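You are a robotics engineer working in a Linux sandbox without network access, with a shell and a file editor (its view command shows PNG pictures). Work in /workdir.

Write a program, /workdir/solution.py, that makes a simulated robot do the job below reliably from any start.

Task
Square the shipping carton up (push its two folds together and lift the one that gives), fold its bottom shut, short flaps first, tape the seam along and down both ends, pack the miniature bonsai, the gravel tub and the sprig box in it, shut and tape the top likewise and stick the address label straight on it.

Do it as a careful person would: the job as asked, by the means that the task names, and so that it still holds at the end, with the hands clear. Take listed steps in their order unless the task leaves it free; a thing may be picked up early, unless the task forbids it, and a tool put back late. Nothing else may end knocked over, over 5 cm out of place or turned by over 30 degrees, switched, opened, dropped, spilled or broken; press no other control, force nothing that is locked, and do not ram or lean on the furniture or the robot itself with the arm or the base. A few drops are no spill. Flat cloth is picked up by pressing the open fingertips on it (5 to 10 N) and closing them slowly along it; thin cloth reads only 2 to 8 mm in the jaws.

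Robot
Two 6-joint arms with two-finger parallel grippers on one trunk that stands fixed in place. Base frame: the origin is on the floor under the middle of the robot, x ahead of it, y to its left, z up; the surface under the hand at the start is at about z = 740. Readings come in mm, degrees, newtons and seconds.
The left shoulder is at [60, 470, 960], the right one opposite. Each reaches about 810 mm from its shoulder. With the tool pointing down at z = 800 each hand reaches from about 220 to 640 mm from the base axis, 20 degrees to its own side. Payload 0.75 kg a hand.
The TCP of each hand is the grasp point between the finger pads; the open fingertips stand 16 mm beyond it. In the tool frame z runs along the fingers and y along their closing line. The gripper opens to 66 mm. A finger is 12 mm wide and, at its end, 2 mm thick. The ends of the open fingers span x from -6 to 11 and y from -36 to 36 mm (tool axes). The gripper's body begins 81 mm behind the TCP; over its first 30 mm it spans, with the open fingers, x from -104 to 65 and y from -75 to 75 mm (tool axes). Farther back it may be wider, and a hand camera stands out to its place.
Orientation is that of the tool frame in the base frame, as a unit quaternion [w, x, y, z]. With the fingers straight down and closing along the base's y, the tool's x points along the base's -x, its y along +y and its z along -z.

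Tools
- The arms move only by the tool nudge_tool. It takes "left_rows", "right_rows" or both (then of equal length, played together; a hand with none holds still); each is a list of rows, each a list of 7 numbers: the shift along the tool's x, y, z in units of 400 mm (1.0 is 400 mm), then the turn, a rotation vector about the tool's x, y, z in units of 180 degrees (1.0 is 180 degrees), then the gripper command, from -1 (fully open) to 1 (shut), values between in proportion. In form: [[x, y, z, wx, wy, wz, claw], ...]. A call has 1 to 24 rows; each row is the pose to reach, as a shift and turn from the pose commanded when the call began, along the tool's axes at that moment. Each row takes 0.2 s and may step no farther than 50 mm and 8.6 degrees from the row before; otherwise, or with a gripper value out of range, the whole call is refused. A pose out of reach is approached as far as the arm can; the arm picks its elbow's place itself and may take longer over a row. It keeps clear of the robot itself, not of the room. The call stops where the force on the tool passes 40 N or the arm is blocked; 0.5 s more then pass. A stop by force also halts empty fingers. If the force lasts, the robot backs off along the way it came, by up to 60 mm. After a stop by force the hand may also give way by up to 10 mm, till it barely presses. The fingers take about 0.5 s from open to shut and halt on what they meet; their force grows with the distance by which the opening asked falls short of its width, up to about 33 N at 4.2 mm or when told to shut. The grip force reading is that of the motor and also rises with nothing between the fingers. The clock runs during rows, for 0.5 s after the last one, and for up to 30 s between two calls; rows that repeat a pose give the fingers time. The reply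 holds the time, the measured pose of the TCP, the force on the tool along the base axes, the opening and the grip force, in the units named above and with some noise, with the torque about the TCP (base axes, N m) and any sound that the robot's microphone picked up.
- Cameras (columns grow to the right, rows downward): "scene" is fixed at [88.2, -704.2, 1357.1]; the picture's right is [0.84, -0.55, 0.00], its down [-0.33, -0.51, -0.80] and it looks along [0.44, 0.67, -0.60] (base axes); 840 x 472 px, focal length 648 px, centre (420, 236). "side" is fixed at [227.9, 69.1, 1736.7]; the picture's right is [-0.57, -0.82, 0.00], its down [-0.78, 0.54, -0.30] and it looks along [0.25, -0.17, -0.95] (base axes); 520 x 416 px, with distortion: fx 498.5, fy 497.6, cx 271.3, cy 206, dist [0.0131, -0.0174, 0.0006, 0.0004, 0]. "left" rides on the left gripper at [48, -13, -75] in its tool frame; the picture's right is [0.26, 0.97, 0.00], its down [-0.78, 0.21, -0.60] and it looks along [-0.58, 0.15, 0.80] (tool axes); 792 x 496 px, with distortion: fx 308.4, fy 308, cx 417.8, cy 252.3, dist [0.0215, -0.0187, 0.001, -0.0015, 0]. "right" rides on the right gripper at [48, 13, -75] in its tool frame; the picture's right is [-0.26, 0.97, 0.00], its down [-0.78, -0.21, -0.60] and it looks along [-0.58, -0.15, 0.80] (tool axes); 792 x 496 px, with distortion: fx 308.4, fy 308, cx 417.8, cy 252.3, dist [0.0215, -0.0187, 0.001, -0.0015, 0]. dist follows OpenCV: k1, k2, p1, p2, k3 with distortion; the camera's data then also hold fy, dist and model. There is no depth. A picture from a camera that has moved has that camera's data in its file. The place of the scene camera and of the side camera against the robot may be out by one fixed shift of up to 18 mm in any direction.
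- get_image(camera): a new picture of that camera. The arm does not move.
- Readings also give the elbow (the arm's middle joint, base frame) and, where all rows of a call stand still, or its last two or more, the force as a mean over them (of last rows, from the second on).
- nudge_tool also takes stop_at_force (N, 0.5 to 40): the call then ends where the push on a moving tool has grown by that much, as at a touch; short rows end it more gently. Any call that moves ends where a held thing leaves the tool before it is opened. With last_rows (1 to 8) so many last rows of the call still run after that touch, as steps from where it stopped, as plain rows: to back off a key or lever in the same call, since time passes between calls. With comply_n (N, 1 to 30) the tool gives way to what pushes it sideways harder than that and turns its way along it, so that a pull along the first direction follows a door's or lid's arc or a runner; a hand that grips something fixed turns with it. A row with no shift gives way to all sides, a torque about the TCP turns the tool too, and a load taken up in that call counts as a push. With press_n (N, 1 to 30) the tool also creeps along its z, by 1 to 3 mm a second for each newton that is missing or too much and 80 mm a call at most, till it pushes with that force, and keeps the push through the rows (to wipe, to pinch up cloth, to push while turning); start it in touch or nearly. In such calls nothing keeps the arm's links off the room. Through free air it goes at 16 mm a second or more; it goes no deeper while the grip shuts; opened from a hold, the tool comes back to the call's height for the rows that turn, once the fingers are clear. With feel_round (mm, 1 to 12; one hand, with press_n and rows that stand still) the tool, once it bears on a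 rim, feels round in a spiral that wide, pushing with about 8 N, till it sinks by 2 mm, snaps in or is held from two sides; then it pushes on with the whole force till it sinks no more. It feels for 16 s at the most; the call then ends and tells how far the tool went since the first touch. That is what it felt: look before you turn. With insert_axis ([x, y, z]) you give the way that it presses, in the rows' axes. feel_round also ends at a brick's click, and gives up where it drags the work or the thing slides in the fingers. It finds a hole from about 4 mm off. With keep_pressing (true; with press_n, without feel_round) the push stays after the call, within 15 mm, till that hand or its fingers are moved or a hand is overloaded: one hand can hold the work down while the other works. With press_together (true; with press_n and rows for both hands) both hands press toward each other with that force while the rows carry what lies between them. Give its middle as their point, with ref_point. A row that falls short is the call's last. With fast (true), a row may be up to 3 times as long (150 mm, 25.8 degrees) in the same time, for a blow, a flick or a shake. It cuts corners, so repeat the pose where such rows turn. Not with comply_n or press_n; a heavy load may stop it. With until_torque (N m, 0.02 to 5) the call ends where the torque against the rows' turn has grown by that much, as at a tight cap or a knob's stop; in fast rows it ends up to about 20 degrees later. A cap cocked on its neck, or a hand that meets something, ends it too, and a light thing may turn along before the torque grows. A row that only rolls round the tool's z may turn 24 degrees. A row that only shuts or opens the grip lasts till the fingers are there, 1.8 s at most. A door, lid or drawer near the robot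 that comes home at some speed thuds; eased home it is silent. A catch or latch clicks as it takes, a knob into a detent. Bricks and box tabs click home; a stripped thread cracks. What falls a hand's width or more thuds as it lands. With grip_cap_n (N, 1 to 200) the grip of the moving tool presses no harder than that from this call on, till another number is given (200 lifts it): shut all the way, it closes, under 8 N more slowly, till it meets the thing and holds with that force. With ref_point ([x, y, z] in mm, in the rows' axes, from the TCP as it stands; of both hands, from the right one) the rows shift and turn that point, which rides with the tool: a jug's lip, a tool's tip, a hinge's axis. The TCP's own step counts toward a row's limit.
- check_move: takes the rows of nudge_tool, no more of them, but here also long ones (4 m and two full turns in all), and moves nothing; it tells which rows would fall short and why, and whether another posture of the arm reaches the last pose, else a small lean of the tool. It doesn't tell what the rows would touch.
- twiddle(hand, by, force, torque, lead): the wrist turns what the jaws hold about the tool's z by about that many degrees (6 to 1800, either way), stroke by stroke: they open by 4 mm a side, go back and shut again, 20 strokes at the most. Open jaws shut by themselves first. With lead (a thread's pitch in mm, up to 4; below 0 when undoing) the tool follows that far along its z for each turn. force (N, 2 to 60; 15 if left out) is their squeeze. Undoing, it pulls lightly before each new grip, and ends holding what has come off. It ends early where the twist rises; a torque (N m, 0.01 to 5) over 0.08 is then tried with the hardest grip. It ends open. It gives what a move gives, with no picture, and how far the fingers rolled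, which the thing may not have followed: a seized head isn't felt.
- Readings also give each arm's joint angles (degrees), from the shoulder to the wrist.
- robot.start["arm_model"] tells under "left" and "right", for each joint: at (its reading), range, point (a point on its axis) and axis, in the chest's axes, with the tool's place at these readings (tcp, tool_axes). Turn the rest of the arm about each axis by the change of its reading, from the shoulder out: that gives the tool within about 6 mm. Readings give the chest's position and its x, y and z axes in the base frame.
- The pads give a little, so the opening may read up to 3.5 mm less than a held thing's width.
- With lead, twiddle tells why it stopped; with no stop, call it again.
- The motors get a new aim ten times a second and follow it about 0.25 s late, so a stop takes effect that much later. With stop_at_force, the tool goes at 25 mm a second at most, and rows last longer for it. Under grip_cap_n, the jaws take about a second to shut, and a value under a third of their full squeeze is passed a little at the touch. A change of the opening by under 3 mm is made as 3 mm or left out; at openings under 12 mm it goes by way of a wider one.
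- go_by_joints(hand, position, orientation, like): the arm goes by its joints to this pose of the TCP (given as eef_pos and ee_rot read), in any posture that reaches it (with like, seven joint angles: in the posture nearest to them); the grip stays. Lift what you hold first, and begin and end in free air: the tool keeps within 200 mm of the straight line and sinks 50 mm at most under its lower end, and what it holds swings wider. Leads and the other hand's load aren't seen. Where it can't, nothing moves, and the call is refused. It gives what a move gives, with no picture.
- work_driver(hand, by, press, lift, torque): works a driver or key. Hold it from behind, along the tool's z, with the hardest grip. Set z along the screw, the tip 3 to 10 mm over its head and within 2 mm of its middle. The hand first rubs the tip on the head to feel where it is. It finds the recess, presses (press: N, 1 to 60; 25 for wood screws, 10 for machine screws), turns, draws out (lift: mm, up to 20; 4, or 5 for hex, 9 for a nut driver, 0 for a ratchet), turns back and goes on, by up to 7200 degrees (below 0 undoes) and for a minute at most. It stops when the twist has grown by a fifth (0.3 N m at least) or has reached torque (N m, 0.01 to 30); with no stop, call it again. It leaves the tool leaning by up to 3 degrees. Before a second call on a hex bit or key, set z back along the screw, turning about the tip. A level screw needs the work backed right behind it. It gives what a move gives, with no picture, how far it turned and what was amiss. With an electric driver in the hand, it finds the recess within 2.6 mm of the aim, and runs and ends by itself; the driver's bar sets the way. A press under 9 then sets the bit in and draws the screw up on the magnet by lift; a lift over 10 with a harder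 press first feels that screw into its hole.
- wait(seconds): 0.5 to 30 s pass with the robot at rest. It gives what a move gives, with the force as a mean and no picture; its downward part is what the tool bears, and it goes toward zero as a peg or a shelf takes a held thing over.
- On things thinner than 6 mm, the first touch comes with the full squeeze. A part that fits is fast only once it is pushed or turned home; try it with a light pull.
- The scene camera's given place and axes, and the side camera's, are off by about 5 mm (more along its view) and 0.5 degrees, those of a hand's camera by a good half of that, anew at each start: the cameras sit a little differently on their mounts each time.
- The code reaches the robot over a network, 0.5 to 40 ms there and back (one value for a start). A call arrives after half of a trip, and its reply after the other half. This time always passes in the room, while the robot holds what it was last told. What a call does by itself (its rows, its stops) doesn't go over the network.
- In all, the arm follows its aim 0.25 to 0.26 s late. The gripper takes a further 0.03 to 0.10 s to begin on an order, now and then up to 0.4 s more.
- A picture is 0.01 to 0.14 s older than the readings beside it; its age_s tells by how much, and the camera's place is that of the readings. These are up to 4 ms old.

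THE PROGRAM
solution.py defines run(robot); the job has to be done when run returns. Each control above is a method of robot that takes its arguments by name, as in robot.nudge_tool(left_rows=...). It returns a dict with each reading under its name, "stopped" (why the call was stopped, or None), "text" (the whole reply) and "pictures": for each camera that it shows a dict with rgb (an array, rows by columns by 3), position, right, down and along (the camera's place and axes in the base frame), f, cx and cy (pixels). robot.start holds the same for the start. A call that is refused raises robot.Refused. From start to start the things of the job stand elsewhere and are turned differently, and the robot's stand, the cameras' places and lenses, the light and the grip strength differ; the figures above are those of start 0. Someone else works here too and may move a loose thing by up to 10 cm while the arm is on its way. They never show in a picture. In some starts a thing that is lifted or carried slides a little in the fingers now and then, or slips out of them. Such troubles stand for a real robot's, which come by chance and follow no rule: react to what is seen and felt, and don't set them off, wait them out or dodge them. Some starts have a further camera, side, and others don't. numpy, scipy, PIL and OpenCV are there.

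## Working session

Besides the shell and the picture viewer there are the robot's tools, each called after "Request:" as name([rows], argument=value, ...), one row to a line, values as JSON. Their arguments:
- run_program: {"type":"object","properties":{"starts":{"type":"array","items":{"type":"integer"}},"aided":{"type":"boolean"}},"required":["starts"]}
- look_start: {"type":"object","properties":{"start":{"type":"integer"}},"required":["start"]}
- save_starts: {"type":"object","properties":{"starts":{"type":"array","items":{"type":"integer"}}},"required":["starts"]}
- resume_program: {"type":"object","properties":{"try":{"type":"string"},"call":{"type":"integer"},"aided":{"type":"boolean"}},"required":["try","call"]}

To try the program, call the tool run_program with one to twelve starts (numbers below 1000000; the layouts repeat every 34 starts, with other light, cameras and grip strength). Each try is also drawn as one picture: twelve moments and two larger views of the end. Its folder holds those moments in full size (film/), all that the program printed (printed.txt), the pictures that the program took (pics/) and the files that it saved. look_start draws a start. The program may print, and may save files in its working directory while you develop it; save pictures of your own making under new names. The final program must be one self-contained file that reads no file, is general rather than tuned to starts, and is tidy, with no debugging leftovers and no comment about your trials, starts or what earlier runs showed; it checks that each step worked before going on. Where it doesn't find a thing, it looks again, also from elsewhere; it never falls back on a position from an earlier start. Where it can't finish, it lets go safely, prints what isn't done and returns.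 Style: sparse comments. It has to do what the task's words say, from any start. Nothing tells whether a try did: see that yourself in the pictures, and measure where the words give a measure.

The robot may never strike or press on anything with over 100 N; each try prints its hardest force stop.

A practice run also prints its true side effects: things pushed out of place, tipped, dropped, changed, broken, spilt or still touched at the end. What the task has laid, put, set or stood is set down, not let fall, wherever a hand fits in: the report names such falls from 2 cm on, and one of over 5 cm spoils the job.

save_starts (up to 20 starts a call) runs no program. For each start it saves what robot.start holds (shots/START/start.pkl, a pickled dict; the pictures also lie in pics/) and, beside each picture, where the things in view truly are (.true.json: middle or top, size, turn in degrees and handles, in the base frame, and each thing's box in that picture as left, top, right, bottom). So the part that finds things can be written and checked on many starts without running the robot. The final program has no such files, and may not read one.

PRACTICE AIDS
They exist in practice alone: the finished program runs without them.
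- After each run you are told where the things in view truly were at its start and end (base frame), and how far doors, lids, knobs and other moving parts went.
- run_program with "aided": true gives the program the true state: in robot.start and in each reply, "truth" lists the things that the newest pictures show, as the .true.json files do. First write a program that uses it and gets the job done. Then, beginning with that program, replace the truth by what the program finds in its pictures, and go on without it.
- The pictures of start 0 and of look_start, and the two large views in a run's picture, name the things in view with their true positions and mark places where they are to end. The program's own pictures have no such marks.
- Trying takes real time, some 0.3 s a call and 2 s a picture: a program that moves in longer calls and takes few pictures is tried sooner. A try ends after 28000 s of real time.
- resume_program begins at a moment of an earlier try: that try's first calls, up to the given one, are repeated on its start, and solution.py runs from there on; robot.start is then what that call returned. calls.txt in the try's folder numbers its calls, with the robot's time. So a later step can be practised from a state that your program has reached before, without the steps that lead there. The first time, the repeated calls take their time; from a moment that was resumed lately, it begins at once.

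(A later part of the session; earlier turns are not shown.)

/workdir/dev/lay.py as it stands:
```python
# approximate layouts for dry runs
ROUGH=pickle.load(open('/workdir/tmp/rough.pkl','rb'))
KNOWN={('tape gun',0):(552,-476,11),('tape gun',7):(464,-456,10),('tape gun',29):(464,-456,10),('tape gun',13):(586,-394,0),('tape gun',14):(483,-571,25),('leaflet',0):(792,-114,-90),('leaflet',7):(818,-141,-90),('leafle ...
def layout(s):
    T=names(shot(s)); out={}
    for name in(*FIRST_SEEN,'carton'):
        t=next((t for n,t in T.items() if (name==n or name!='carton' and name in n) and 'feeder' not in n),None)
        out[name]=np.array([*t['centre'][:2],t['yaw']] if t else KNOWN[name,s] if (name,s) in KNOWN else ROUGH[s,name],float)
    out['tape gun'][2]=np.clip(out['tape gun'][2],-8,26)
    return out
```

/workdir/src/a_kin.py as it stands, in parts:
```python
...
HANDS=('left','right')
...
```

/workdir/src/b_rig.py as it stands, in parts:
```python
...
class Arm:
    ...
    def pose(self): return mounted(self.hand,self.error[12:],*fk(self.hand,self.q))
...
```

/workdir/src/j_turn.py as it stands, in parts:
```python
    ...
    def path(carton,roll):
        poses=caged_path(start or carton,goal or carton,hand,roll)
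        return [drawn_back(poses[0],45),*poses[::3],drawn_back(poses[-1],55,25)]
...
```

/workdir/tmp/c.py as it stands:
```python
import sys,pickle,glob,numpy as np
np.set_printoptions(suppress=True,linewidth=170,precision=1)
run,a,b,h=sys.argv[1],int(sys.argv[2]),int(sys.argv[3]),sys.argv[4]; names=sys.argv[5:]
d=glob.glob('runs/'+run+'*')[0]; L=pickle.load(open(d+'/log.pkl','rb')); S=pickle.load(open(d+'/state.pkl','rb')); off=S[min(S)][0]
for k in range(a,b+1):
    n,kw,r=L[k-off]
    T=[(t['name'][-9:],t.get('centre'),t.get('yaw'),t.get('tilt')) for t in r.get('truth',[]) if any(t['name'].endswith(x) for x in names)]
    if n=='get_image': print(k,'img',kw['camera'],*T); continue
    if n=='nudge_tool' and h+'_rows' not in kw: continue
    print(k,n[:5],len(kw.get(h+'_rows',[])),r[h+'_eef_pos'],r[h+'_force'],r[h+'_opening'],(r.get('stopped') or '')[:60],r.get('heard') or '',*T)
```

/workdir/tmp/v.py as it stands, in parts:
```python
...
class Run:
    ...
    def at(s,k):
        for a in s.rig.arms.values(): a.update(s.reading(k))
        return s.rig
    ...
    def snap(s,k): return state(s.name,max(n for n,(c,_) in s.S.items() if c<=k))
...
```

```bash
cd /workdir && python3 tmp/c.py 125_start195 96 112 left; python3 tmp/v.py 125_start195 96 112; python3 - <<'E'
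import sys; sys.path.insert(0,'tmp'); from v import *
R=Run('125_start195')
for k in range(100,112):
    n,kw,r=R.L[k-R.off]
    if n!='get_image':
        rig=R.at(k); print(k,n,[ (h,len(kw.get(h+'_rows',[]))) for h in HANDS], r['left_joint angles'], np.round(rig['left'].pose[0]), r['left_force'], r['left_torque'], r['left_elbow'])
print(R.snap(100).things['leaflet'])
E
```

```text
96 nudge 1 [518.4, 376.6, 765.8] [-1.6, 0.6, 6.2] 50.2  
97 nudge 4 [517.1, 376.7, 763.4] [-0.9, 0.2, -0.5] 66.1  
98 nudge 4 [473.3, 407.5, 841.9] [3.5, -0.5, -2.8] 66.1  
99 nudge 9 [462.7, 122.1, 809.2] [-3.4, 1.9, 1.1] 66.1  
100 nudge 1 [465.8, 124.2, 808.6] [-3.1, 1.9, 0.7] 66.1  
101 img scene
102 img left
103 img right
104 nudge 3 [469.1, 123.3, 757.3] [-6.3, 5.8, 9.3] 65.8  
105 nudge 1 [470.3, 122.9, 757.3] [-7.4, 7.3, 12.1] 65.5  
106 nudge 1 [470.5, 122.9, 757.3] [-10.8, 10.5, 17.7] 65.5  
107 nudge 1 [470.4, 123.1, 757.3] [-5.9, 5.9, 16.8] 65.5  
108 nudge 1 [470.6, 123.1, 757.2] [-7.3, 9.2, 22.2] 65.2  
109 nudge 7 [484.4, 114.1, 757.5] [2.2, -2.7, 1.8] 65.8 stopped in row 5 (left hand): the force on the tool passed i 
110 nudge 4 [484.7, 114.1, 759.8] [0.8, 0.2, -3.4] 66.1  
112 nudge 3 [475.6, 137.9, 812.8] [3.0, -2.1, -3.0] 66.1  
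101s 102l 103r
100 nudge_tool [('left', 1), ('right', 0)] [32.8, 33.3, 0.0, 102.5, 65.2, 23.1, -94.4] [471. 125. 812.] [-3.1, 1.9, 0.7] [0.02, -0.02, -0.03] [240.1, 354.0, 1178.0]
104 nudge_tool [('left', 3), ('right', 0)] [32.7, 40.9, 0.0, 101.2, 80.9, 21.0, -111.4] [474. 124. 761.] [-6.3, 5.8, 9.3] [0.13, -0.1, 0.18] [263.0, 340.1, 1147.9]
105 nudge_tool [('left', 1), ('right', 0)] [32.7, 41.0, 0.0, 101.1, 81.7, 21.0, -111.7] [476. 124. 761.] [-7.4, 7.3, 12.1] [0.23, -0.22, 0.23] [264.1, 339.0, 1147.1]
106 nudge_tool [('left', 1), ('right', 0)] [32.6, 41.1, 0.0, 100.9, 81.0, 21.1, -111.0] [476. 123. 761.] [-10.8, 10.5, 17.7] [0.31, -0.38, 0.5] [264.0, 340.1, 1146.9]
107 nudge_tool [('left', 1), ('right', 0)] [32.6, 41.1, 0.0, 100.8, 80.5, 21.2, -110.7] [476. 124. 761.] [-5.9, 5.9, 16.8] [0.29, -0.39, 0.23] [264.0, 340.1, 1146.9]
108 nudge_tool [('left', 1), ('right', 0)] [32.6, 41.1, 0.0, 100.9, 81.3, 21.1, -111.5] [476. 124. 760.] [-7.3, 9.2, 22.2] [0.44, -0.47, 0.39] [264.0, 340.1, 1146.9]
109 nudge_tool [('left', 7), ('right', 0)] [32.6, 42.9, 0.0, 96.6, 75.3, 21.7, -104.6] [490. 115. 761.] [2.2, -2.7, 1.8] [0.03, -0.11, 0.0] [268.9, 336.0, 1139.1]
110 nudge_tool [('left', 4), ('right', 0)] [32.6, 42.6, 0.0, 96.5, 74.5, 21.7, -104.0] [490. 115. 763.] [0.8, 0.2, -3.4] [0.01, 0.02, -0.04] [268.0, 337.0, 1140.0]
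111 nudge_tool [('left', 0), ('right', 4)] [32.6, 42.6, 0.0, 96.5, 74.5, 21.7, -104.0] [490. 115. 764.] [0.2, 0.4, -3.5] [-0.03, 0.04, -0.05] [268.0, 337.0, 1140.0]
(array([791.6, -80.2, 740. ]), array([[ 0.1,  1. ,  0. ],
       [-1. ,  0.1,  0. ],
       [ 0. ,  0. ,  1. ]]), array([[  0. ,   0. ,  45. ],
       [  0. ,  24. ,  90. ],
       [  0. ,  48.5, 133.5]]), array([[212. ,  97. ,  45. ],
       [212. ,  73. ,  90. ],
       [212. ,  48.5, 133.5]]))
```

```bash
cd /workdir && cat src/k_pack.py; cat src/h_square.py
```

```text
#: Packing
SLOTS={'sprig box':(-62,0,7.5),'gravel tub':(79,180,7.5),'bonsai':(17,180,4.5)}
SPLAYED={'left':'back','right':'front'}
def splay_pose(carton,hand,style,angle,back=0.):
    """A hand pinching the top edge of a long flap."""
    lean,roll=style; upward=UP*cos(angle)-carton.wall(SPLAYED[hand])[1]*sin(angle); along=-SIDE[hand]*carton.d
    return carton.flap(SPLAYED[hand],angle,66+back,0,np.interp(lean,[35,55],[20,45])*SIDE[hand]),frame(along*sin(lean)-upward*cos(lean),cross(upward,along))@rz(roll)
def splay_move(hand,goal=None):
    def path(carton,style):
        first=getattr(carton,SPLAYED[hand]); last=carton.toward(goal or carton,1)
        return [splay_pose(carton,hand,style,first,35),splay_pose(carton,hand,style,first),*(splay_pose(last,hand,style,angle) for angle in(first,-22,-45))]
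    return Move(hand,path,list(product((55,45,35),(0,180))),44)
def in_carton(carton,name,place,style,u):
    """An item's place in the carton, with the heading that spares the wrist a long turn."""
    head=place[2]+bearing(carton.mid-shoulder('left'))-bearing(spot(place)-shoulder('left'))
    return np.array([*carton.at(u,0,0)[:2],head+wrap(carton.head+SLOTS[KIND[name]][1]-style[0]-head)])
def lowering(carton,name,place,style):
    """From over the rim to the carton's floor, passing clear of the end walls."""
    u,_,floor=SLOTS[KIND[name]]; clear=np.clip(u,-52,68)
    return [above(grasp_pose(in_carton(carton,name,place,style,u),style),z) for u,z in((min(clear,20),200),(clear,130),(clear,floor+14),(u,floor+4),(u,floor))]
def packing(carton,name,place,style):
    over=in_carton(carton,name,place,style,np.clip(SLOTS[KIND[name]][0],-52,20))
    return [*(above(grasp_pose(place,style),z) for z in(0,100)),*carrying(place,over,style,200)]
def pack_move(name,place):
    def path(carton,style): return [grasp_pose(place,style,95),*packing(carton,name,place,style)[::2],*lowering(carton,name,place,style)[:3]]
    return Move('left',path,grasp_styles('left',name,place,True),66,(name,),2)
def packing_place(rig):
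    splayed=Carton(375,25,-80,closed_below=True).but(front=-20,back=-20)
    return station(rig,[*(pack_move(name,rig.places[name]) for name in items_out(rig)),*map(splay_move,HANDS),*FLAP_MOVES],splayed,range(345,466,15),range(-20,101,15),range(-100,-64,5))
def splay(rig):
    """Carries the carton to where it is packed and bends its long flaps outward, to let the gripper in."""
    goal=packing_place(rig); within_reach(rig,[splay_move(hand,goal) for hand in HANDS],packing_place); carton,*styles=approach(rig,*(splay_move(hand,goal) for hand in HANDS)); goal=carton.toward(goal.but(shear=carton.shear),1)
    def poses(state,t=0.,back=0.): return {h:splay_pose(state,h,style,getattr(carton,SPLAYED[h])*(1-t)-45*t,back) for h,style in zip(HANDS,styles)}
    def follow(steps): rig.play({h:[step[h] for step in steps] for h in HANDS})
    rig.move_both(poses(carton,0,30)); rig.settle(*HANDS); rig.move_both(poses(carton),15); rig.settle(*HANDS); pinch(rig,HANDS)
    follow([poses(carton.toward(goal,t)) for t in np.linspace(0,1,int(apart(carton,goal)/12)+2)[1:]])
    for hand in HANDS: out=goal.wall(SPLAYED[hand])[1]; rig[hand].exert(out*3-UP*2,cross(UP,out)*.35)
    follow([poses(goal,t) for t in np.linspace(0,1,10)[1:]]); rig.wait(5); DBG_LOOK('splayed')
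    for hand in HANDS: rig[hand].exert(); rig[hand].held=None
    follow([poses(goal,t) for t in np.linspace(1,.45,6)[1:]]); rig.grip(HANDS,24,3); rig.move_both(poses(goal,.45,50),15); expect(rig,goal.but(front=-20,back=-20))
    rest(rig,'right'); carton=track(rig,loose=('front','back'))
    if max(carton.front,carton.back)>-10: raise Trouble('the long flaps do not stay out')
def is_packed(rig,name):
    """Whether the item's colour is seen inside the carton."""
    carton=rig.carton; points=np.array([[carton.at(u,v,-20) for u in range(-100,101,5)] for v in range(-65,66,5)])
    def seen(views): return any((view.past(carton).votes(THINGS[name].marks[0][0],points)[0]>0).sum()>25 for view in views)
    return seen(rig.look('left')) or seen(look_at(rig,'left',carton.mid,distances=(330,400),downs=(88,78)))
def pack(rig,item):
    if not can_make(rig,[pack_move(known_as(rig,item),rig.places[item])]): make_room(rig)
    name=known_as(rig,item); within_reach(rig,[pack_move(name,rig.places[name])],packing_place); style,=take(rig,'left',name,lambda place:pack_move(name,place).best(rig,rig.carton)[1:]); place=rig.places[name]
    path=packing(rig.carton,name,place,style); rig.move('left',*path[2],step=20); rig.play({'left':path[3:]}); rig.settle('left',tolerance=2,tries=2)
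    carton=rig.carton
    if apart(carton,track(rig,('right',)))>20 or not rig.packed: carton=rig.carton
    expect(rig,carton); path=lowering(carton,name,place,style); rig.move('left',*path[0]); rig.move('left',*path[1],step=20); rig.settle('left'); DBG_LOOK('in',of=item,cam='left')
    rig.move('left',*path[2],step=10); rig.settle('left'); DBG_LOOK('low',of=item,cam='left'); set_down(rig,'left',path[4]); DBG(MISS('left'))
    rig.move('left',*path[2]); rig.move('left',*path[1],step=25); rig.move('left',*path[0],step=25); DBG_LOOK('out',inside=item,cam='left')
    if not is_packed(rig,item): raise Trouble(f'the {item} is not in the carton')
    rig.packed.append(item)
def pack_all(rig):
    for item in ITEMS:
        if item not in rig.packed: pack(rig,item)

#: Squaring the carton up
def low_tip(R): return R[:,2]*TIP-np.sign(R[2,1])*R[:,1]*35
def pry_pose(carton,hand,style,inward=0.,up=0.):
    """The lower fingertip before the ledge of the lower flap (left) or before the fold that gives (right)."""
    turn,roll=style
    if hand=='right': R=orient(carton.head+163+turn,31,roll); return carton.at(274-inward,-112,up)-low_tip(R),R
    R=orient(carton.head+45+turn,33,roll)
    return carton.at(0,inward-142,up)-low_tip(R)-R[:,0]*6*np.sign(R[:,0]@carton.v),R
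def backstop_pose(carton,style,back=0.):
    """The shut left hand at the fold that stays on the table."""
    turn,roll=style
    return by_tip(carton.at(-110-back,-turn,-1),orient(carton.head+turn,41,roll))
def fold_pose(carton,shear,back=0.):
    """The open right hand behind the fold that gives."""
    return carton.at(121+150*cos(shear)+back,0,max(22.3,3.5+150*sin(shear))),orient(carton.head+180,80+24*ramp(shear,45,75),180)
def shear_pose(carton,hand,style,back=0.,askew=0.):
    """A hand pinching a long flap of the standing carton near the end on its side."""
    turn,roll=style
    if hand=='right': p,R=carton.flap('front',0,62,0,72),orient(carton.head+180,55+turn,roll)
    else: p,R=carton.flap('back',0,64,0,-62),frame(orient(carton.head,53+turn)[:,2]-carton.v*askew,carton.v)@rz(roll)
    return p-R[:,2]*back,R
def raising(carton,goal,style,t,back=0.):
    """The left hand's pose while it stands the lying carton up at the goal."""
    upright=carton.but(lying=False).toward(goal.but(shear=carton.shear),t); p,R=shear_pose(upright,'left',style,back,.22*(1-t)); M=spin(upright.d*90*(1-t))
    lying=carton.at(75*cos(carton.shear),0,carton.BOARD+75*sin(carton.shear)); mid=lying+(goal.mid-lying)*t
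    mid[2]=TABLE+132*sin(90*t)+(lying[2]-TABLE)*cos(90*t)+min(30*t,8)
    return mid+M@(p-upright.mid),M@R
PINCHES=list(product((0,-12,12),(0,180)))
PRY_MOVES=[Move('left',lambda carton,style:[pry_pose(carton,'left',style,*at) for at in((0,60),(0,0),(20,0))],list(product((0,-8),(90,-90))),66),
 Move('right',lambda carton,style:[pry_pose(carton,'right',style,*at) for at in((0,60),(0,0),(45,58))],list(product((0,15,30),(90,-90))),66)]
PUSH_MOVES=[Move('left',lambda carton,style:[above(backstop_pose(carton,style,12),70),backstop_pose(carton,style,12),backstop_pose(carton,style)],list(product((0,15,25),(90,-90)))),
 Move('right',lambda carton,_:[above(fold_pose(carton,5,16),70),*(fold_pose(carton,shear) for shear in(5,50,98))],gap=66)]
def raise_move(goal): return Move('left',lambda carton,style:[raising(carton.but(shear=max(carton.shear,45)),goal,style,*at) for at in((0,55),(0,0),(.33,0),(.66,0),(1,0))],[*PINCHES,(-22,0),(-22,180)],46)
def shear_move(hand): return Move(hand,lambda carton,style:[shear_pose(carton,hand,style,65),*(shear_pose(carton.but(shear=shear),hand,style) for shear in(carton.shear,148))],PINCHES,44)
def bench(rig,like,moves): return station(rig,moves,like,range(360,451,15),range(-30,91,15),range(-100,-69,5))
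def shear_bench(rig): return bench(rig,Carton(385,15,-85,48),[Sweep(*({'shear':shear} for shear in(70,95,120,140))),*map(shear_move,HANDS),*(Move(m.hand,lambda carton,style,m=m:m.path(carton.but(shear=90),style),m.styles,m.gap) for m in FLAP_MOVES)])
def bring_flat(rig):
    """Pushes the flat carton to where both hands can open it."""
    moves=[*PRY_MOVES,*PUSH_MOVES,raise_move(shear_bench(rig))]
    for _ in range(6):
        goal=rig.carton
        for may_drag in(False,True):
            with suppress(Trouble): goal=station(rig,moves,rig.carton,range(420,556,15),range(-200,-19,15),range(-105,-69,5),partial(first_push,rig,may_drag))
            if can_make(rig,moves,goal,0): break
        if goal is rig.carton: break
        shove(rig,*first_push(rig,may_drag,goal))
    if not can_make(rig,moves,least=-12): raise Trouble('there is no room to open the carton')
def pry(rig,entry):
    """Pins the lower layer and lifts the free fold, so that the walls keep enough of an angle to be pushed open. Returns the entry height for another try."""
    carton,*styles=approach(rig,*PRY_MOVES); floor={hand:0. for hand in HANDS}
    def at(hand,inward,up): return pry_pose(carton,hand,styles[hand=='right'],inward,up+floor[hand])
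    def height(hand): p,R=rig[hand].pose; return (p+low_tip(R))[2]-TABLE-floor[hand]
    rig.move_both({h:at(h,0,12) for h in HANDS},25); rig.settle(*HANDS); rig.move_both({h:at(h,0,-7) for h in HANDS},5)
    floor={h:height(h) for h in HANDS}; DBG('floor',floor,MISS())
    rig.move('left',*at('left',0,entry),step=5); rig.settle('left',tolerance=.7); rig.move('left',*at('left',19,entry),step=4); DBG('in',MISS('left'))
    for up in(3,-2):
        if height('left')<8.5 or up>0: rig.move('left',*at('left',20,up),step=3); DBG('pin',height('left'))
    pinned=height('left'); between=1.8<pinned<6.5
    if between:
        for up in(-2,0,1.5):
            rig.move('right',*at('right',0,up)); start=rig['right'].pose[0]; rig.move('right',*at('right',10,up),step=4); DBG('slide',up,rig['right'].pose[0]-start)
            if norm(rig['right'].pose[0]-start)>4.5: break
        rig.move('right',*at('right',24,up),step=4); DBG('under',MISS('right'))
        rig.play({'right':[at('right',24+.8*min(a,12)+142*(1-cos(a)),138*sin(a)) for a in np.arange(1.5,24.1,1.5)]}); DBG_LOOK('lifted'); rig.wait(12)
        rig.move('right',*at('right',38,25),step=6)
    rig.move('left',*at('left',20,pinned+3.5),step=5); rig.move('left',*at('left',-5,pinned+6.5),step=9)
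    rig.move('right',*at('right',2,17),step=8); rig.move_both({h:at(h,0,60) for h in HANDS})
    expect(rig,carton.but(shear=2+2*between)); track(rig,('right',),shear=5)
    return entry if between else entry+2*np.sign(4-pinned)
def push_folds(rig):
    """Pushes the two folds together and follows the one that rises."""
    carton,style,_=approach(rig,*PUSH_MOVES); left,right=rig['left'],rig['right']
    rig.move_both({'left':backstop_pose(carton,style,12),'right':fold_pose(carton,5,16)},30); rig.settle(*HANDS,tolerance=1.5)
    rig.move_both({'left':backstop_pose(carton,style),'right':fold_pose(carton,5)},6); shear=5
    for goal,force in((7,3.5),(10,6),(15,7.5),(25,7.5),(45,5.5),(70,4),(98,4)):
        right.exert(-carton.d*force); left.exert(carton.d*min(force,6))
        rig.play({'left':[left.aim],'right':[fold_pose(carton,a) for a in np.linspace(shear,goal,(goal-shear)//3+3)[1:]]}); shear=goal; DBG_LOOK(goal)
        if norm(right.miss)>35: break
    else: rig.wait(5)
    left.exert(); right.exert()
    rig.play({'left':[left.aim],'right':[fold_pose(carton,a,(shear-a)*.3) for a in np.arange(shear,min(39,shear-6),-5)]})
    rig.withdraw(left=UP*120-carton.d*20,right=UP*90+carton.d*40)
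    expect(rig,carton.but(shear=shear/2)); track(rig,shear=20)
def open_tube(rig):
    entry=6
    for attempt in range(6):
        if rig.carton.shear>36: return
        if rig.carton.shear<25:
            bring_flat(rig)
            if rig.carton.shear<3.8 or attempt: entry=pry(rig,entry)
            if not can_make(rig,PUSH_MOVES): bring_flat(rig)
        if rig.carton.shear>3.5: push_folds(rig)
    if rig.carton.shear<=36: raise Trouble('the carton did not open')
def stand_up(rig):
    """Stands the tube on its top flaps."""
    if not rig.carton.lying: return
    open_tube(rig); goal=shear_bench(rig); rest(rig,'right'); carton,style=approach(rig,raise_move(goal))
    rig.move('left',*raising(carton,goal,style,0,42)); rig.settle('left'); rig.move('left',*raising(carton,goal,style,0),step=15); pinch(rig,['left'])
    rig.play({'left':[raising(carton,goal,style,t) for t in np.linspace(0,1,16)[1:]]}); rig.shift('left',-UP*8,step=4); rig.grip(['left'],44)
    expect(rig,goal.but(shear=carton.shear)); rig.move('left',*shear_pose(rig.carton,'left',style,65),step=20); rig['left'].held=None; track(rig,shear=6)
def square(rig):
    """Shears the tube past square, as far as its creases need to come back to a right angle."""
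    stand_up(rig); beyond=50.; goal=shear_bench(rig); within_reach(rig,map(shear_move,HANDS),shear_bench)
    for _ in range(5):
        if abs(rig.carton.shear-90)<3.5: return
        carton,*styles=approach(rig,*map(shear_move,HANDS)); way=np.sign(90-carton.shear)
        def poses(state,back=0.): return {h:shear_pose(state,h,style,back) for h,style in zip(HANDS,styles)}
        def sweep(start,end): rig.play({h:[poses(start.toward(end,t))[h] for t in np.linspace(0,1,int(abs(end.shear-start.shear)/5)+2)[1:]] for h in HANDS})
        rig.move_both(poses(carton,40)); rig.settle(*HANDS); rig.move_both(poses(carton),15); pinch(rig,HANDS); far,upright=goal.but(shear=90+way*beyond),goal.but(shear=90)
        sweep(carton,far); DBG_LOOK('sheared'); rig.wait(3); sweep(far,upright); rig.settle(*HANDS,tolerance=2,tries=2); rig.grip(HANDS,44); rig.move_both(poses(upright,65),20)
        for hand in HANDS: rig[hand].held=None
        expect(rig,upright); short=way*(90-track(rig,shear=10).shear); beyond=min(beyond+1.5*short,66) if short>0 else 42
    if abs(rig.carton.shear-90)>6: raise Trouble('the carton is not square')
```

```bash
cd /workdir && cat src/d_find.py
```

```text
#: Finding things
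def calibrate(rig,views,carton,reaches=(70,40,20,10,5,4)):
    """Learns the joints' offsets and the cameras' errors from many views of the flat carton."""
    share={'scene':slice(3,9),'left':slice(9,27),'right':slice(27,45)}; guess=np.r_[carton.x,carton.y,carton.head,np.zeros(42)]
    spread=[40,40,10,12,12,12,.5,.5,.5,*[.7,.25,.25,3,2,3,2.5,2.5,2,.25,.25,.25,3,3,1.5,.2,.2,.01]*2]
    x=np.r_[guess[:3],rig.scene_error,rig['left'].error,rig['right'].error]
    def state(x):
        for view in views: view.place(x[share[view.name]])
        return carton.but(x=x[0],y=x[1],head=x[2])
    for reach in reaches:
        parts=state(x).parts(); seen=[edges(view,parts,reach,9.) for view in views]
        def errors(x):
            points=corners(state(x).parts())
            return np.concatenate([((view.pixels(weights@points)-uv)*normal).sum(1) for view,(weights,uv,normal,_) in zip(views,seen)])
        x,left,_=solve(errors,x,guess,spread,max(1.2,reach/3))
    rig.scene_error=x[share['scene']]
    for hand,arm in rig.arms.items(): arm.error=x[share[hand]]; arm.goal=None
    return state(x),(np.abs(left)<1.5).sum()/sum(s[3] for s in seen)
def disc(x,y,z,r): return np.array([p for p in patch(x-r,x+r,y-r,y+r,z,7) if np.hypot(p[0]-x,p[1]-y)<=r])

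class Thing:
    """How a thing looks: its parts, coloured marks to search for, the headings to try and its bounds."""
    def __init__(self,parts,marks,heads,*bounds): self.parts,self.marks,self.heads,self.bounds=parts,marks,heads,bounds

THINGS={
 'leaflet':Thing([('white',slab(np.array([-211,-96,0.]),*np.array([[422,0,0],[0,145.5,265],[0,2,0]])))],
    [('white',np.array([(x,145*t-96,265*t) for x in range(-200,201,20) for t in(.02,.3,.6,.95)])),('table',patch(-200,200,-112,-112,0,20))],range(-130,-49,5),((-212,-97,0),(212,97,90)),((-212,-49,0),(212,97,180)),((-212,0,0),(212,97,267))),
 'tape gun':Thing([('red',bar(-152.5,-23.6,-16.8,29,10.7,15,5)),('card',drum(37.2,10.1,4.5,53.5,54.1,n=36)),('red',drum(37.2,10.1,53.5,55.2,36,n=36))],
    [('red',patch(-148,-28,-24,-10,42,7)),('red',disc(36,10,54,28))],range(-180,180,6),((-154,-30,0),(0,-5,45)),((-20,-25,0),(93,42,56)),((2,-50,0),(70,65,56)),((70,-63,0),(156,0,58))),
 'overturned gun':Thing(placed([('red',bar(-152.5,-23.6,16.8,26,10.7,15,5)),('card',drum(37.2,-10.1,2,51,54.1,n=36)),('solid',np.array([[(x,y,z) for x,y in((-40,-18),(72,-19),(147,52),(147,57),(-40,42))] for z in(53,55)],float))],0,ry(-2.7)),
    [('red',patch(-148,-45,10,24,39,6)),('card',np.c_[37+45*cos(np.arange(205,340,5)),-10+45*sin(np.arange(205,340,5)),np.full(27,50)]),('solid',patch(-30,90,10,38,54,14))],range(-180,180,6),((-154,5,0),(0,30,45)),((-40,-65,0),(156,63,58))),
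 'label':Thing([('white',brick((-38.3,-58,75.4),(38.3,58,75.9))),('',brick((-60,-33,0),(60,85,74)))],
    [('white',patch(-35,35,-54,54,75)),('solid',patch(-50,50,-25,75,36,20)),('dark',np.vstack([patch(x,x,-20,75,72,5) for x in(-50,50)]))],range(-140,-39,5),((-60,-33,0),(60,85,77)),((-39,-58,68),(39,0,77))),
 'sprig box':Thing([('purple',brick((-45,-25,0),(45,25,35)))],[('purple',patch(-42,42,-22,22,34,7)),('purple',patch(-42,42,-22,22,12,14))],range(-90,90,10),((-45,-25,0),(45,25,35))),
 'gravel tub':Thing([('green',drum(0,0,52,62,26))],[('green',disc(0,0,60,22)),('solid',disc(0,0,12,15))],[0],((-26,-26,0),(26,26,62))),
 'bonsai':Thing([('white',drum(0,0,26.3,28.3,27)),('red',drum(0,0,49,65.4,15.4,25.7)),('red',drum(0,0,65.4,81.8,25.7,15.4))],
    [('red',np.vstack([disc(0,0,z,15) for z in(54,72)])),('solid',disc(0,0,12,20))],[0],((-28,-28,0),(28,28,87)))}
def on_edge(turn,height,top):
    """The tape gun as it may come to stand after a fall."""
    R=rx(-90)@rz(turn); p=UP*height-R[:,2]*29; marks=[('red',patch(-148,-40,-17,-17,29,4)),('solid',disc(37,10,29,45)[::2])]
    return Thing(placed(THINGS['tape gun'].parts,p,R),placed(marks,p,R),range(-180,180,6),((-155,-30,0),(155,30,top)))
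ON_EDGE={'gun on its roll':on_edge(-20.5,50,160),'gun on its roller':on_edge(186.5,45,115)}
def on_side(name,middle,body,marks):
    """A round item as it lies after a fall, with its top toward +x."""
    parts=placed([*THINGS[name].parts,('solid',body)],np.array([-middle,0,26.5]),ry(90))
    return Thing(parts,marks,range(-180,180,10),((-middle,-27,0),(middle,27,54)))
ON_SIDE={
 'sprig box on its side':Thing([('purple',brick((-45,-17.5,0),(45,17.5,50)))],[('purple',patch(-42,42,-14,14,49,7)),('purple',patch(-42,42,-14,14,18,14))],range(-90,90,10),((-45,-18,0),(45,18,50))),
 'gravel tub on its side':on_side('gravel tub',31,drum(0,0,0,52,25),[('green',np.array([(26,24*sin(a),26+24*cos(a)) for a in range(-70,71,5)])),('solid',patch(-26,10,-16,16,30,7))]),
 'bonsai on its side':on_side('bonsai',43,drum(0,0,0,26,21,25),[('red',np.vstack([disc(22,0,z,15) for z in(18,36)])),('solid',patch(-38,-18,-15,15,30,5))])}
THINGS.update(**ON_EDGE,**ON_SIDE)
ITEMS=('sprig box','gravel tub','bonsai')
GUNS=('tape gun','overturned gun',*ON_EDGE)
WAYS_UP={'tape gun':GUNS,'leaflet':('leaflet',),'label':('label',),**{item:(item,item+' on its side') for item in ITEMS}}
KIND={name:kind for kind,names in WAYS_UP.items() for name in names}
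def known_as(rig,kind): return next((name for name in WAYS_UP[kind] if name in rig.things),None)
def items_out(rig): return list(filter(None,(known_as(rig,item) for item in ITEMS)))
FIRST_SEEN=('leaflet','tape gun','label',*ITEMS)
def spot(place,z=0.): return np.array([place[0],place[1],TABLE+z])
def note(rig,name,place):
    thing=THINGS[name]; head=place[2]*(len(thing.heads)>1); rig.places[name]=rig.places[KIND[name]]=np.array([*place[:2],head]); rig.things[name]=block(spot(place),head,*thing.bounds)
def sighting(rig,views,name,near):
    """The share of a thing's outline that is confirmed at its likeliest place, and that place; no share if it is not found."""
    thing=THINGS[name]; low,high=((220,-760),(940,rig.ground[:,1].max()+55)) if near is None else(near[:2]-130,near[:2]+130)
    def fitted(guess,spread): return fit(views,lambda x:placed(thing.parts,spot(x),rz(x[2])),guess,spread,(12,6,4),5.)
    taken=[rig.things[other] for other in('leaflet','label',*GUNS*(name not in GUNS)) if other!=name and other in rig.things]
    for _ in range(3):
        guess,votes=search(views,thing.marks,low,high,thing.heads,8 if name=='leaflet' else 5,taken); place,share,doubt=fitted(guess,(10,10,8))
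        found=doubt[:2].max()<2.5 and share>(.3 if KIND[name]=='bonsai' and votes>.6 else.45 if votes>(0 if KIND[name]=='sprig box' else.25) else.75)
        if found or votes<.25: break
        taken=[*taken,block(spot(guess),0,((-50,-50,0),(50,50,50)))]
    if near is not None:
        again,confirmed,doubt=fitted(near,(3,3,3))
        if confirmed>(share-.05 if found else.6) and doubt[:2].min()<1.5: place,share,found=again,confirmed,True
        place[2]=near[2]+wrap(place[2]-near[2],180 if KIND[name]=='sprig box' else 360)
    if not found and name in WAYS_UP or KIND[name] in ITEMS and rig.carton and not known_as(rig,KIND[name]): DBG('found' if found else 'not found',name,guess,votes*100,place,share*100,doubt,TRUE(KIND[name]))
    return share*found,place
def locate(rig,views,name,near=None):
    """Looks for a thing all over the table, or at and round a known place. Tells whether it was found. What fell may lie any way up."""
    views=[view.past(rig.carton) for view in views]; names=WAYS_UP[KIND[name]] if rig.carton and not known_as(rig,KIND[name]) else[name]
    (share,place),name=max(((sighting(rig,views,name,near),name) for name in names),key=lambda option:option[0][0])
    if share: note(rig,name,place)
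    return share>0
def vantages(rig,hand,target,distances,downs=(85,68,50)):
    """Postures, clear of everything, from which a hand's camera sees the target above its fingertips."""
    sight=frame(np.array([-.32,-.1*SIDE[hand],.95]),np.array([0,1.,0])); Q=[]
    for distance,down,head,roll in product(distances,downs,range(0,360,30),range(0,360,30)):
        R=orient(head,down,roll); q=ik(hand,target-R[:,2]*distance-R@sight.T@rig[hand].lens[0],R@sight.T)
        if q is not None and (q>Q_LOW+12).all() and (q<Q_HIGH-12).all() and q[4]>22 and q[2]>36: Q.append(q)
    return np.array(Q)[rig.clearance(hand,np.array(Q),66)>40] if Q else np.zeros((0,6))
def effort(Q,q): return norm((Q-q)*[2,2,1.5,1,1,.6],axis=-1)
def look_from(rig,hand,q): rig.travel(hand,fk(hand,q),66); return rig.look(hand)
def look_at(rig,hand,target,others=(),distances=(260,340),downs=(85,68,50)):
    """A hand camera's view of the target, from another side than the other views."""
    Q=vantages(rig,hand,target,distances,downs)
    if not len(Q): return []
    p,R=chains(hand,Q)[2:]; rays=unit(p+R@rig[hand].lens[0]-target); apart=np.min([np.full(len(Q),.7),*(norm(rays-unit(view.p-target),axis=1) for view in others)],0)
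    return look_from(rig,hand,Q[(300*apart-effort(Q,rig[hand].q)+60*rays[:,2]).argmax()])
def rest(rig,hand): rig.travel(hand,(np.array([330,-420.*SIDE[hand],1030]),orient(0,80)))
def find(rig,name,hands=HANDS):
    """Looks for a thing where it was, then from other sides and over the rest of the table."""
    near=rig.places.get(name); views=[]
    for k,target in enumerate([near]*2*(near is not None)+[(330,220),(530,200),(400,400),(420,-50),(620,-150),(480,-480),(650,-560)][::-1 if name in GUNS else 1]):
        hand='left' if target[1]>-60 and 'left' in hands else hands[-1]; views=views[-3:]+look_at(rig,hand,spot(target,30),views[-1:])
        if(k or name in rig.things) and locate(rig,views+rig.look('scene'),name,near if k<2 else None): return rig.places[name]
    raise Trouble(f'the {name} was not found')
def expect(rig,carton): rig.carton=carton; rig.things['carton']=carton.block()
def track(rig,hands=HANDS,loose=(),place=25,shear=3):
    """Fits the carton to new pictures. If doubt is left, the given hands look from elsewhere."""
    guess=rig.carton; views=rig.look('scene',*HANDS); hands=[hand for hand in hands if not rig[hand].held]
    for attempt in range(5):
        state,share,doubt=guess.matched(views,loose,place,shear)
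        if share<.7: state,share,doubt=max((state,share,doubt),guess.sought(views,130).matched(views,loose,25,shear),key=lambda result:result[1])
        DBG('track',len(views),state,share*100,doubt,TRUE())
        state=state.settled()
        surprise=hands and attempt<2 and any(abs(getattr(state,name)-getattr(guess,name))>9 for name in loose)
        if share>.6 and not surprise and doubt<(3.5 if not hands else 1.2 if attempt<3 else 2): expect(rig,state); return state
        if not hands: break
        if share>.6: rig.things['carton']=state.block()
        views=views+look_at(rig,hands[attempt%len(hands)],rig.things['carton'][0],views,(280,360))
    raise Trouble('the carton does not look as it should')
def review(rig):
    """Finds out afresh in what state the carton is, trying each that a failed step may have left."""
    last=rig.carton; views=rig.look('scene'); bodies=[last]
    for hand in HANDS*2: views+=look_at(rig,hand,rig.things['carton'][0],views,(330,420)); rest(rig,hand)
    if last.closed_below: pass
    elif rig.turning: bodies.append(Carton(last.x,last.y,last.head-25,closed_below=True))
    elif last.left<10: bodies+=[Carton(last.x,last.y,last.head,*state) for state in((3,True),(22,True),(45,True),(45,False),(75,False),(110,False))]
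    states=[guess.matched(views,shear=8)[0] for guess in(last,*(body.sought(views,200) for body in bodies))]
    state=max(states,key=lambda state:state.support(views)+15*(state is states[0])); state,share,_=state.matched(views,FLAPS[::-1]*(not state.lying)); DBG('review',state,share*100,TRUE())
    if share<.6: raise Trouble('the carton is not in a state that is known')
    expect(rig,state.settled())
def front_edge(views):
    """The table's near edge as the coefficients of x over y."""
    X,Y=np.meshgrid(np.arange(170,420,4.),np.arange(-400,451,20.)); points=np.dstack([X,Y,X*0+TABLE]); votes=0
    for view in views:
        colours=view.sample(view.colours,view.pixels(points)); votes=votes+view.shows(points)*(2*colour_is('table',colours)+colour_is('card',colours)-1)
    rise=cv2.filter2D(np.clip(votes,-1,1),-1,np.r_[-np.ones(8),0,np.ones(8)][None]); rows=rise.max(1)>10; x,y=X[0,rise.argmax(1)][rows],Y[rows,0]
    if len(x)<5: raise Trouble("the table's edge was not seen")
    lines=[(slope,np.median(x-slope*y)) for slope in np.arange(-.3,.3,.01)]
    return np.array(min(lines,key=lambda line:np.median(np.abs(np.polyval(line,y)-x))))
def safe_ground(views):
    """Points on the left half of the table that lie well within its edges."""
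    X,Y=np.meshgrid(np.arange(180,640,10.),np.arange(-100,600,10.)); points=np.dstack([X,Y,X*0+TABLE])
    votes,known=np.sum([view.votes('table',points) for view in views],0); seen=cv2.morphologyEx(np.uint8(votes>.2-.4*known),cv2.MORPH_OPEN,np.ones((3,3)))
    border=max(cv2.findContours(seen,cv2.RETR_EXTERNAL,cv2.CHAIN_APPROX_SIMPLE)[0],key=cv2.contourArea)
    return points[(cv2.erode(cv2.fillConvexPoly(seen*0,cv2.convexHull(border),1),np.ones((9,9)))>0)&(X>255)&(X<560)&(Y<480)]
def survey(rig):
    """Calibrates the arms on the flat carton and finds everything else."""
    views=rig.look('scene',*HANDS); flat=Carton(0,0,0,2,True)
    rig.things={'unseen':block(UP*TABLE,0,((590,-530,0),(850,170,270)),((250,-600,0),(750,600,90)))}
    for hand in HANDS: rest(rig,hand)
    views+=rig.look('scene'); scene=views[-1]
    for hand in HANDS[::-1]:
        views+=look_at(rig,hand,spot((430,-30-100*SIDE[hand])),distances=(400,460))
        (flat.x,flat.y,flat.head),votes=search(views,flat.marks(),(280,-340),(640,120),range(-130,-29,5),8); rest(rig,hand)
        if votes>.5: break
    if votes<.3: raise Trouble('the flat carton was not found')
    views=[scene]
    for hand in HANDS:
        Q=np.vstack([vantages(rig,hand,flat.at(u,v,10),(250,340)) for u,v in((-30,-70),(-30,70),(75,0),(180,-70),(180,70))]); chosen=[Q[effort(Q,rig[hand].q).argmin()]]
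        Q=Q[(np.abs(Q[:,3])<75)&(np.abs(Q[:,5]-chosen[0][5])<130)]
        for _ in range(7): chosen.append(Q[np.min([effort(Q,q) for q in chosen],0).argmax()])
        while chosen: views+=look_from(rig,hand,chosen.pop(effort(np.array(chosen),rig[hand].q).argmin()))
        rest(rig,hand)
    flat,share=calibrate(rig,views,flat); DBG('share',share*100,flat,TRUE())
    if share<.68: raise Trouble('the views of the flat carton do not agree')
    for hand,place in(('right',(480,-480)),('left',(330,200)),('left',(540,200)),('left',(380,380))): views+=look_at(rig,hand,spot(place),distances=(330,400))
    rig.edge=front_edge(views); rig.ground=safe_ground(views)
    for name in FIRST_SEEN:
        if not locate(rig,views,name): find(rig,name)
    expect(rig,flat); del rig.things['unseen']; DBG(rig.places,rig.edge*[100,1])
```

```bash
cd /workdir && cat dev/dry3.py; cat dev/dry2.py | head -80; cat dev/hook.py; cat tmp/sub.py
```

```text
# Monte Carlo dry run from real surveys: python3 dev/dry3.py seed_from seed_to laststep [-v]
import sys
A=[a for a in sys.argv[1:] if a[0]!='-']; V='-v' in sys.argv; sys.argv=['x']+['-v']*V
exec(open('/workdir/dev/dry2.py').read())
class Un(pickle.Unpickler):
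    def persistent_load(s,n): return globals().get(n)
if not os.path.exists('tmp/surveys.pkl'):
    S={}
    for d in sorted(glob.glob('runs/09[3-9]*')+glob.glob('runs/1*')):
        try: r=vars(Un(io.BytesIO(pickle.load(open(d+'/state.pkl','rb'))[1][1])).load())
        except Exception: continue
        S[int(d.split('start')[1])%34]=(r['places'],vars(r['carton']),r['edge'],r['ground'])
    pickle.dump(S,open('tmp/surveys.pkl','wb')); print(sorted(S))
S=pickle.load(open('tmp/surveys.pkl','rb')); ALL=STEPS
def locate(rig,views,name,near=None): note(rig,name,near); return True
def survey(rig):
    places,c,rig.edge,rig.ground=S[START]; rng=np.random.default_rng(SEED)
    for hand in HANDS: rest(rig,hand) if rig.things.update(x=block(UP,0,((0,0,0),(1,1,1)))) is None else 0
    del rig.things['x']
    for n,p in places.items(): note(rig,n,p)
    expect(rig,Carton(0,0,0).but(**c))
    if SEED>=34:
        for _ in range(50):
            n=ITEMS[rng.integers(3)]; p=rig.places[n]+np.r_[level(rng.uniform(0,360))[:2]*rng.uniform(50,100),rng.uniform(-20,20)]; l,w,_=THINGS[n].bounds[0][1]
            pts=patch(-l,l,-w,w,5,12)@rz(p[2]).T+spot(p)
            if min(block_gap(t,pts).min() for k,t in rig.things.items() if k!=n)>10 and p[0]>rig.edge[1]+35 and p[1]<rig.ground[:,1].max()+10: note(rig,n,p); break
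    DBG(rig.places,rig.carton)
STEPS=((ALL[0][0],survey),)+ALL[1:int(A[2])+1]
for SEED in range(int(A[0]),int(A[1])):
    START=SEED%34
    if START not in S: continue
    m=Mock(shot(START)); t=time.time(); f=io.StringIO()
    try:
        with contextlib.redirect_stdout(sys.stdout if V else f): run(m)
        print(SEED,'ok',m.n,'cpu %.0f'%(time.time()-t),flush=True)
    except SystemExit: print(SEED,'FAIL',f.getvalue().strip()[-300:],'cpu %.0f'%(time.time()-t),flush=True)
# kinematic dry run with perfect vision: python3 dev/dry2.py starts... [-v]
import sys,os,time,io,contextlib,traceback
args=[a for a in sys.argv[1:] if a[0]!='-']; VERB='-v' in sys.argv
exec(open('/workdir/dev/off.py').read())
class Mock:
    class Refused(Exception): pass
    def __init__(s,st): s.start=st; s.st=dict(st,stopped=None,text=''); s.n=s.pics=0; s.t=0; s.q={h:np.delete(st[h+'_joint angles'],2) for h in HANDS}; s.cmd={h:fk(h,s.q[h]) for h in HANDS}; [s.put(h,s.q[h]) for h in HANDS]
    def put(s,h,q):
        s.q[h]=q; p,R=fk(h,q+slack(h,q)[0]); x,y,z,w=Rotation.from_matrix(R).as_quat(); s.st.update({h+'_eef_pos':p,h+'_ee_rot':[w,x,y,z],h+'_joint angles':np.insert(q+slack(h,q)[0],2,0)})
    def out(s): s.n+=1; return dict(s.st,pictures={})
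    cap=200
    def nudge_tool(s,**kw):
        s.cap=kw.get('grip_cap_n',s.cap)
        for h in HANDS:
            rows=kw.get(h+'_rows')
            if not rows: continue
            assert len(rows)<=24
            p0,R0=s.cmd[h]; q=s.q[h]
            for r in rows:
                p,R=p0+R0@np.array(r[:3])*400,R0@spin(np.array(r[3:6])*180); q=ik(h,p,R,q)
                if q is None or (q<Q_LOW-3).any() or (q>Q_HIGH+3).any(): raise Trouble(f'MOCK unreachable {h} {p} {q}')
            s.cmd[h]=(p,R); s.put(h,q-np.degrees(jacobian(h,q).T@RIG[h].wrench/STIFFNESS)-slack(h,q)[1]*RIG[h].way); s.st[h+'_opening']=max(33*(1-r[6]),50 if s.cap==10 else 20 if h=='right' and RIG.carton and RIG.carton.front>80 else 2); n=len(rows)
        s.t+=.2*n+.5; return s.out()
    def get_image(s,camera): s.pics+=1; return dict(pictures={camera:None})
    def go_by_joints(s,hand,position,orientation,like):
        q=np.delete(like,2); s.cmd[hand]=fk(hand,q); s.put(hand,q); return s.out()
    def wait(s,seconds): s.t+=seconds; return s.out()
class View:
    def __init__(s,rig,name,picture):
        s.name=name; s.p=np.array([88,-704,1357.]) if name=='scene' else rig[name].pose[0]+rig[name].pose[1]@rig[name].lens[0]
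def fit(views,shape,guess,spread,*a,**k): shape(np.array(guess,float)); return np.array(guess,float),1.,np.zeros(len(guess))
exec(open('/workdir/dev/lay.py').read())
View.votes=lambda s,kind,points:(np.ones(points.shape[:2]),)*2
def search(views,marks,low,high,heads,cell=5): return LAY['carton'].copy(),1.
def calibrate(rig,views,carton): return carton,1.
def front_edge(views): return np.array([0,EDGE.get(START%34,(260,410))[0]])
def safe_ground(views):
    P=patch(260,550,-100,EDGE.get(START%34,(250,410))[1]-45,TABLE); return P[P[:,0]>front_edge(0)[1]+45]
EDGE={1:(205,465),2:(260,460),3:(250,415),4:(310,460),5:(262,405),7:(255,520),8:(310,410),31:(310,410)}
def locate(rig,views,name,near=None): note(rig,name,LAY[name] if near is None else near); return True
def DBG_LOOK(*a,**k): pass
h=open('/workdir/dev/hook.py').read(); exec(h[h.index('def fmt'):h.index('def DBG(')])
def TRUE(*a): return ''
def MISS(*a): return ''
def DBG(*a):
    if VERB: print('  ',*map(fmt,a))
def DBG_SKIP(rig,n):
    if VERB: print('==',n,STEPS[n][0],rig.robot.n)
    global RIG,STEP; RIG=rig; STEP=n
def DBG_TRACE(): print(*[l.strip().split(', ')[-1][3:]+':'+l.split('line ')[1].split(',')[0] for l in traceback.format_exc().split('\n') if l.strip().startswith('File')][1:],end=' '); print(sys.exc_info()[1]); raise SystemExit
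if os.path.exists('dev/dry_more.py'): exec(open('dev/dry_more.py').read())
for START in [s for a in args for s in(range(*map(int,a.split(':'))) if ':' in a else[int(a)])]:
    st=shot(START); LAY=layout(START); m=Mock(st); t=time.time(); print(START,end=': ')
    try: run(m); print('ok',m.n,'calls',m.pics,'pics %.0f s, cpu %.0f'%(m.t,time.time()-t))
    except SystemExit: pass

# ---- dev hooks ----
import sys,pickle,io,base64,traceback
class Log:
    def __init__(s,robot): s.r=robot; s.start=dict(robot.start,pictures={h:dict(position=[0,0,0],right=[1,0,0],down=[0,1,0],along=[0,0,1]) for h in HANDS}) if STATE else robot.start; s.Refused=robot.Refused; s.log=[('start',{},robot.start)]; s.truth={}; s.take(robot.start)
    def take(s,r):
        if 'truth' in r: s.now={t['name'].replace('shipping carton ','').replace('shipping ',''):t for t in r['truth']}; s.truth.update(s.now)
    def __getattr__(s,n):
        def f(**kw):
            r=getattr(s.r,n)(**kw); s.take(r); s.log.append((n,kw,dict(r,pictures={c:dict(p,rgb=cv2.imencode('.jpg',p['rgb'],[1,96])[1]) for c,p in r.get('pictures',{}).items()}))); return r
        return f
    now={}
class Pk(pickle.Pickler):
    def persistent_id(s,o):
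        if isinstance(o,type) and o.__module__==Rig.__module__: return o.__name__
        if isinstance(o,Log): return 'ROBOT'
class Un(pickle.Unpickler):
    def persistent_load(s,n): return globals()[n]
SNAP={}; ROBOT=None; RIG=None
def ncall(): return OFFSET+len(ROBOT.log)-1
def fmt(x):
    if isinstance(x,Carton): return '<%.0f,%.0f,%.1f s%.1f%s %s>'%(x.x,x.y,x.head,x.shear,'L'*x.lying+'B'*x.closed_below,fmt(np.array([x.left,x.right,x.front,x.back])))
    if isinstance(x,dict): return ' '.join(f'{k}={fmt(v)}' for k,v in x.items())
    if isinstance(x,(np.ndarray,list,tuple)): return ','.join(fmt(v) for v in x)
    if isinstance(x,(float,np.floating)): return ('%.1f'%x).replace('-0.0','0').replace('.0','') if abs(x)<20 else '%.0f'%x
    return str(x)
def DBG(*a): print(ncall(),*map(fmt,a))
def DBG_TRACE(): print(*[l.strip().split(', ')[-1][3:]+':'+l.split('line ')[1].split(',')[0] for l in traceback.format_exc().split('\n') if l.strip().startswith('File')][1:])
def TRUE(name='carton'):
    T=ROBOT.now
    if name!='carton':
        t=next((t for n,t in T.items() if name in n and 'feeder' not in n),None); return '|T '+(fmt(t['centre'])+' y%.0f t%s'%(t['yaw'],t.get('tilt')) if t else '-')
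    c=T.get('carton'); k=T.get('back wall'); o='|T '
    if c: o+=fmt((np.array(c['centre'][:2])+k['centre'][:2])/2 if k and c['centre'][2]>760 else c['centre'][:2])+' y%.0f t%s '%(c['yaw'],c['tilt'])
    return o+' '.join(''.join(w[0] if w!='back' else 'k' for w in n.split()[:2])+'%.0f'%T[n]['now'] for n in sorted(T) if 'now' in T[n] and abs(T[n]['now'])>=1 and n not in('back wall','right wall') and('wall' in n or 'flap' in n) and not(n.split()[1]=='bottom' and 'left top flap' in T and RIG.carton and RIG.carton.closed_below))
def MISS(*hands): return ' '.join(h[0]+':'+fmt(RIG[h].miss) for h in hands or HANDS)
def DBG_SKIP(rig,number):
    global RIG; RIG=rig
    if number<FIRST: return True
    if number==FIRST and STATE:
        vars(rig).update(vars(Un(io.BytesIO(base64.b64decode(STATE))).load()))
        for arm in rig.arms.values(): arm.margin=0.
        if vars(rig).pop("gun_out",0): rig.astray.add("tape gun")
    f=io.BytesIO(); Pk(f).dump(rig); SNAP[number]=(ncall(),f.getvalue())
    if number>LAST: raise SystemExit
    print(f'== {number} {STEPS[number][0]} #{ncall()}')
real_run=run
def run(robot):
    global ROBOT
    old=sys.stdout; sys.stdout=open('out.txt','w'); ROBOT=Log(robot)
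    try:
        real_run(ROBOT); f=io.BytesIO(); Pk(f).dump(RIG); SNAP.setdefault(len(STEPS),(ncall(),f.getvalue()))
    except SystemExit: pass
    except Exception: print(traceback.format_exc(limit=-3))
    finally:
        n,kw,r=ROBOT.log[0]; ROBOT.log[0]=(n,kw,dict(r,pictures={c:dict(p,rgb=cv2.imencode('.jpg',p['rgb'],[1,96])[1]) for c,p in r.get('pictures',{}).items()}))
        pickle.dump(ROBOT.log,open('log.pkl','wb')); pickle.dump(SNAP,open('state.pkl','wb')); print('end',ncall(),ROBOT.log[-1][2].get('t')); sys.stdout.close(); sys.stdout=old
def DBG_LOOK(*a,cam='scene',of=None,inside=None): ROBOT.get_image(camera=cam); DBG(*a,MISS(),INSIDE(inside) if inside else TRUE(of or 'carton'))
def INSIDE(name):
    T=ROBOT.truth; t=next((t for n,t in T.items() if name in n and 'feeder' not in n),None); c,k=T['carton'],T['back wall']; mid=(np.array(c['centre'])+k['centre'])/2; d=RIG.carton.head+wrap(c['yaw']-RIG.carton.head,180)
    return '|uvz '+fmt((np.array(t['centre'])-mid)@rz(d))+' y%.0f t%s'%(wrap(t['yaw']-d,90),t.get('tilt'))+('' if any(name in n for n in ROBOT.now) else ' OLD')
def sub(f,*pairs):
    s=open('/workdir/src/'+f.removesuffix('.py')+'.py').read()
    for a,b in zip(pairs[::2],pairs[1::2]):
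        assert s.count(a)==1,(f,a,s.count(a)); s=s.replace(a,b)
    open('/workdir/src/'+f.removesuffix('.py')+'.py','w').write(s)
```

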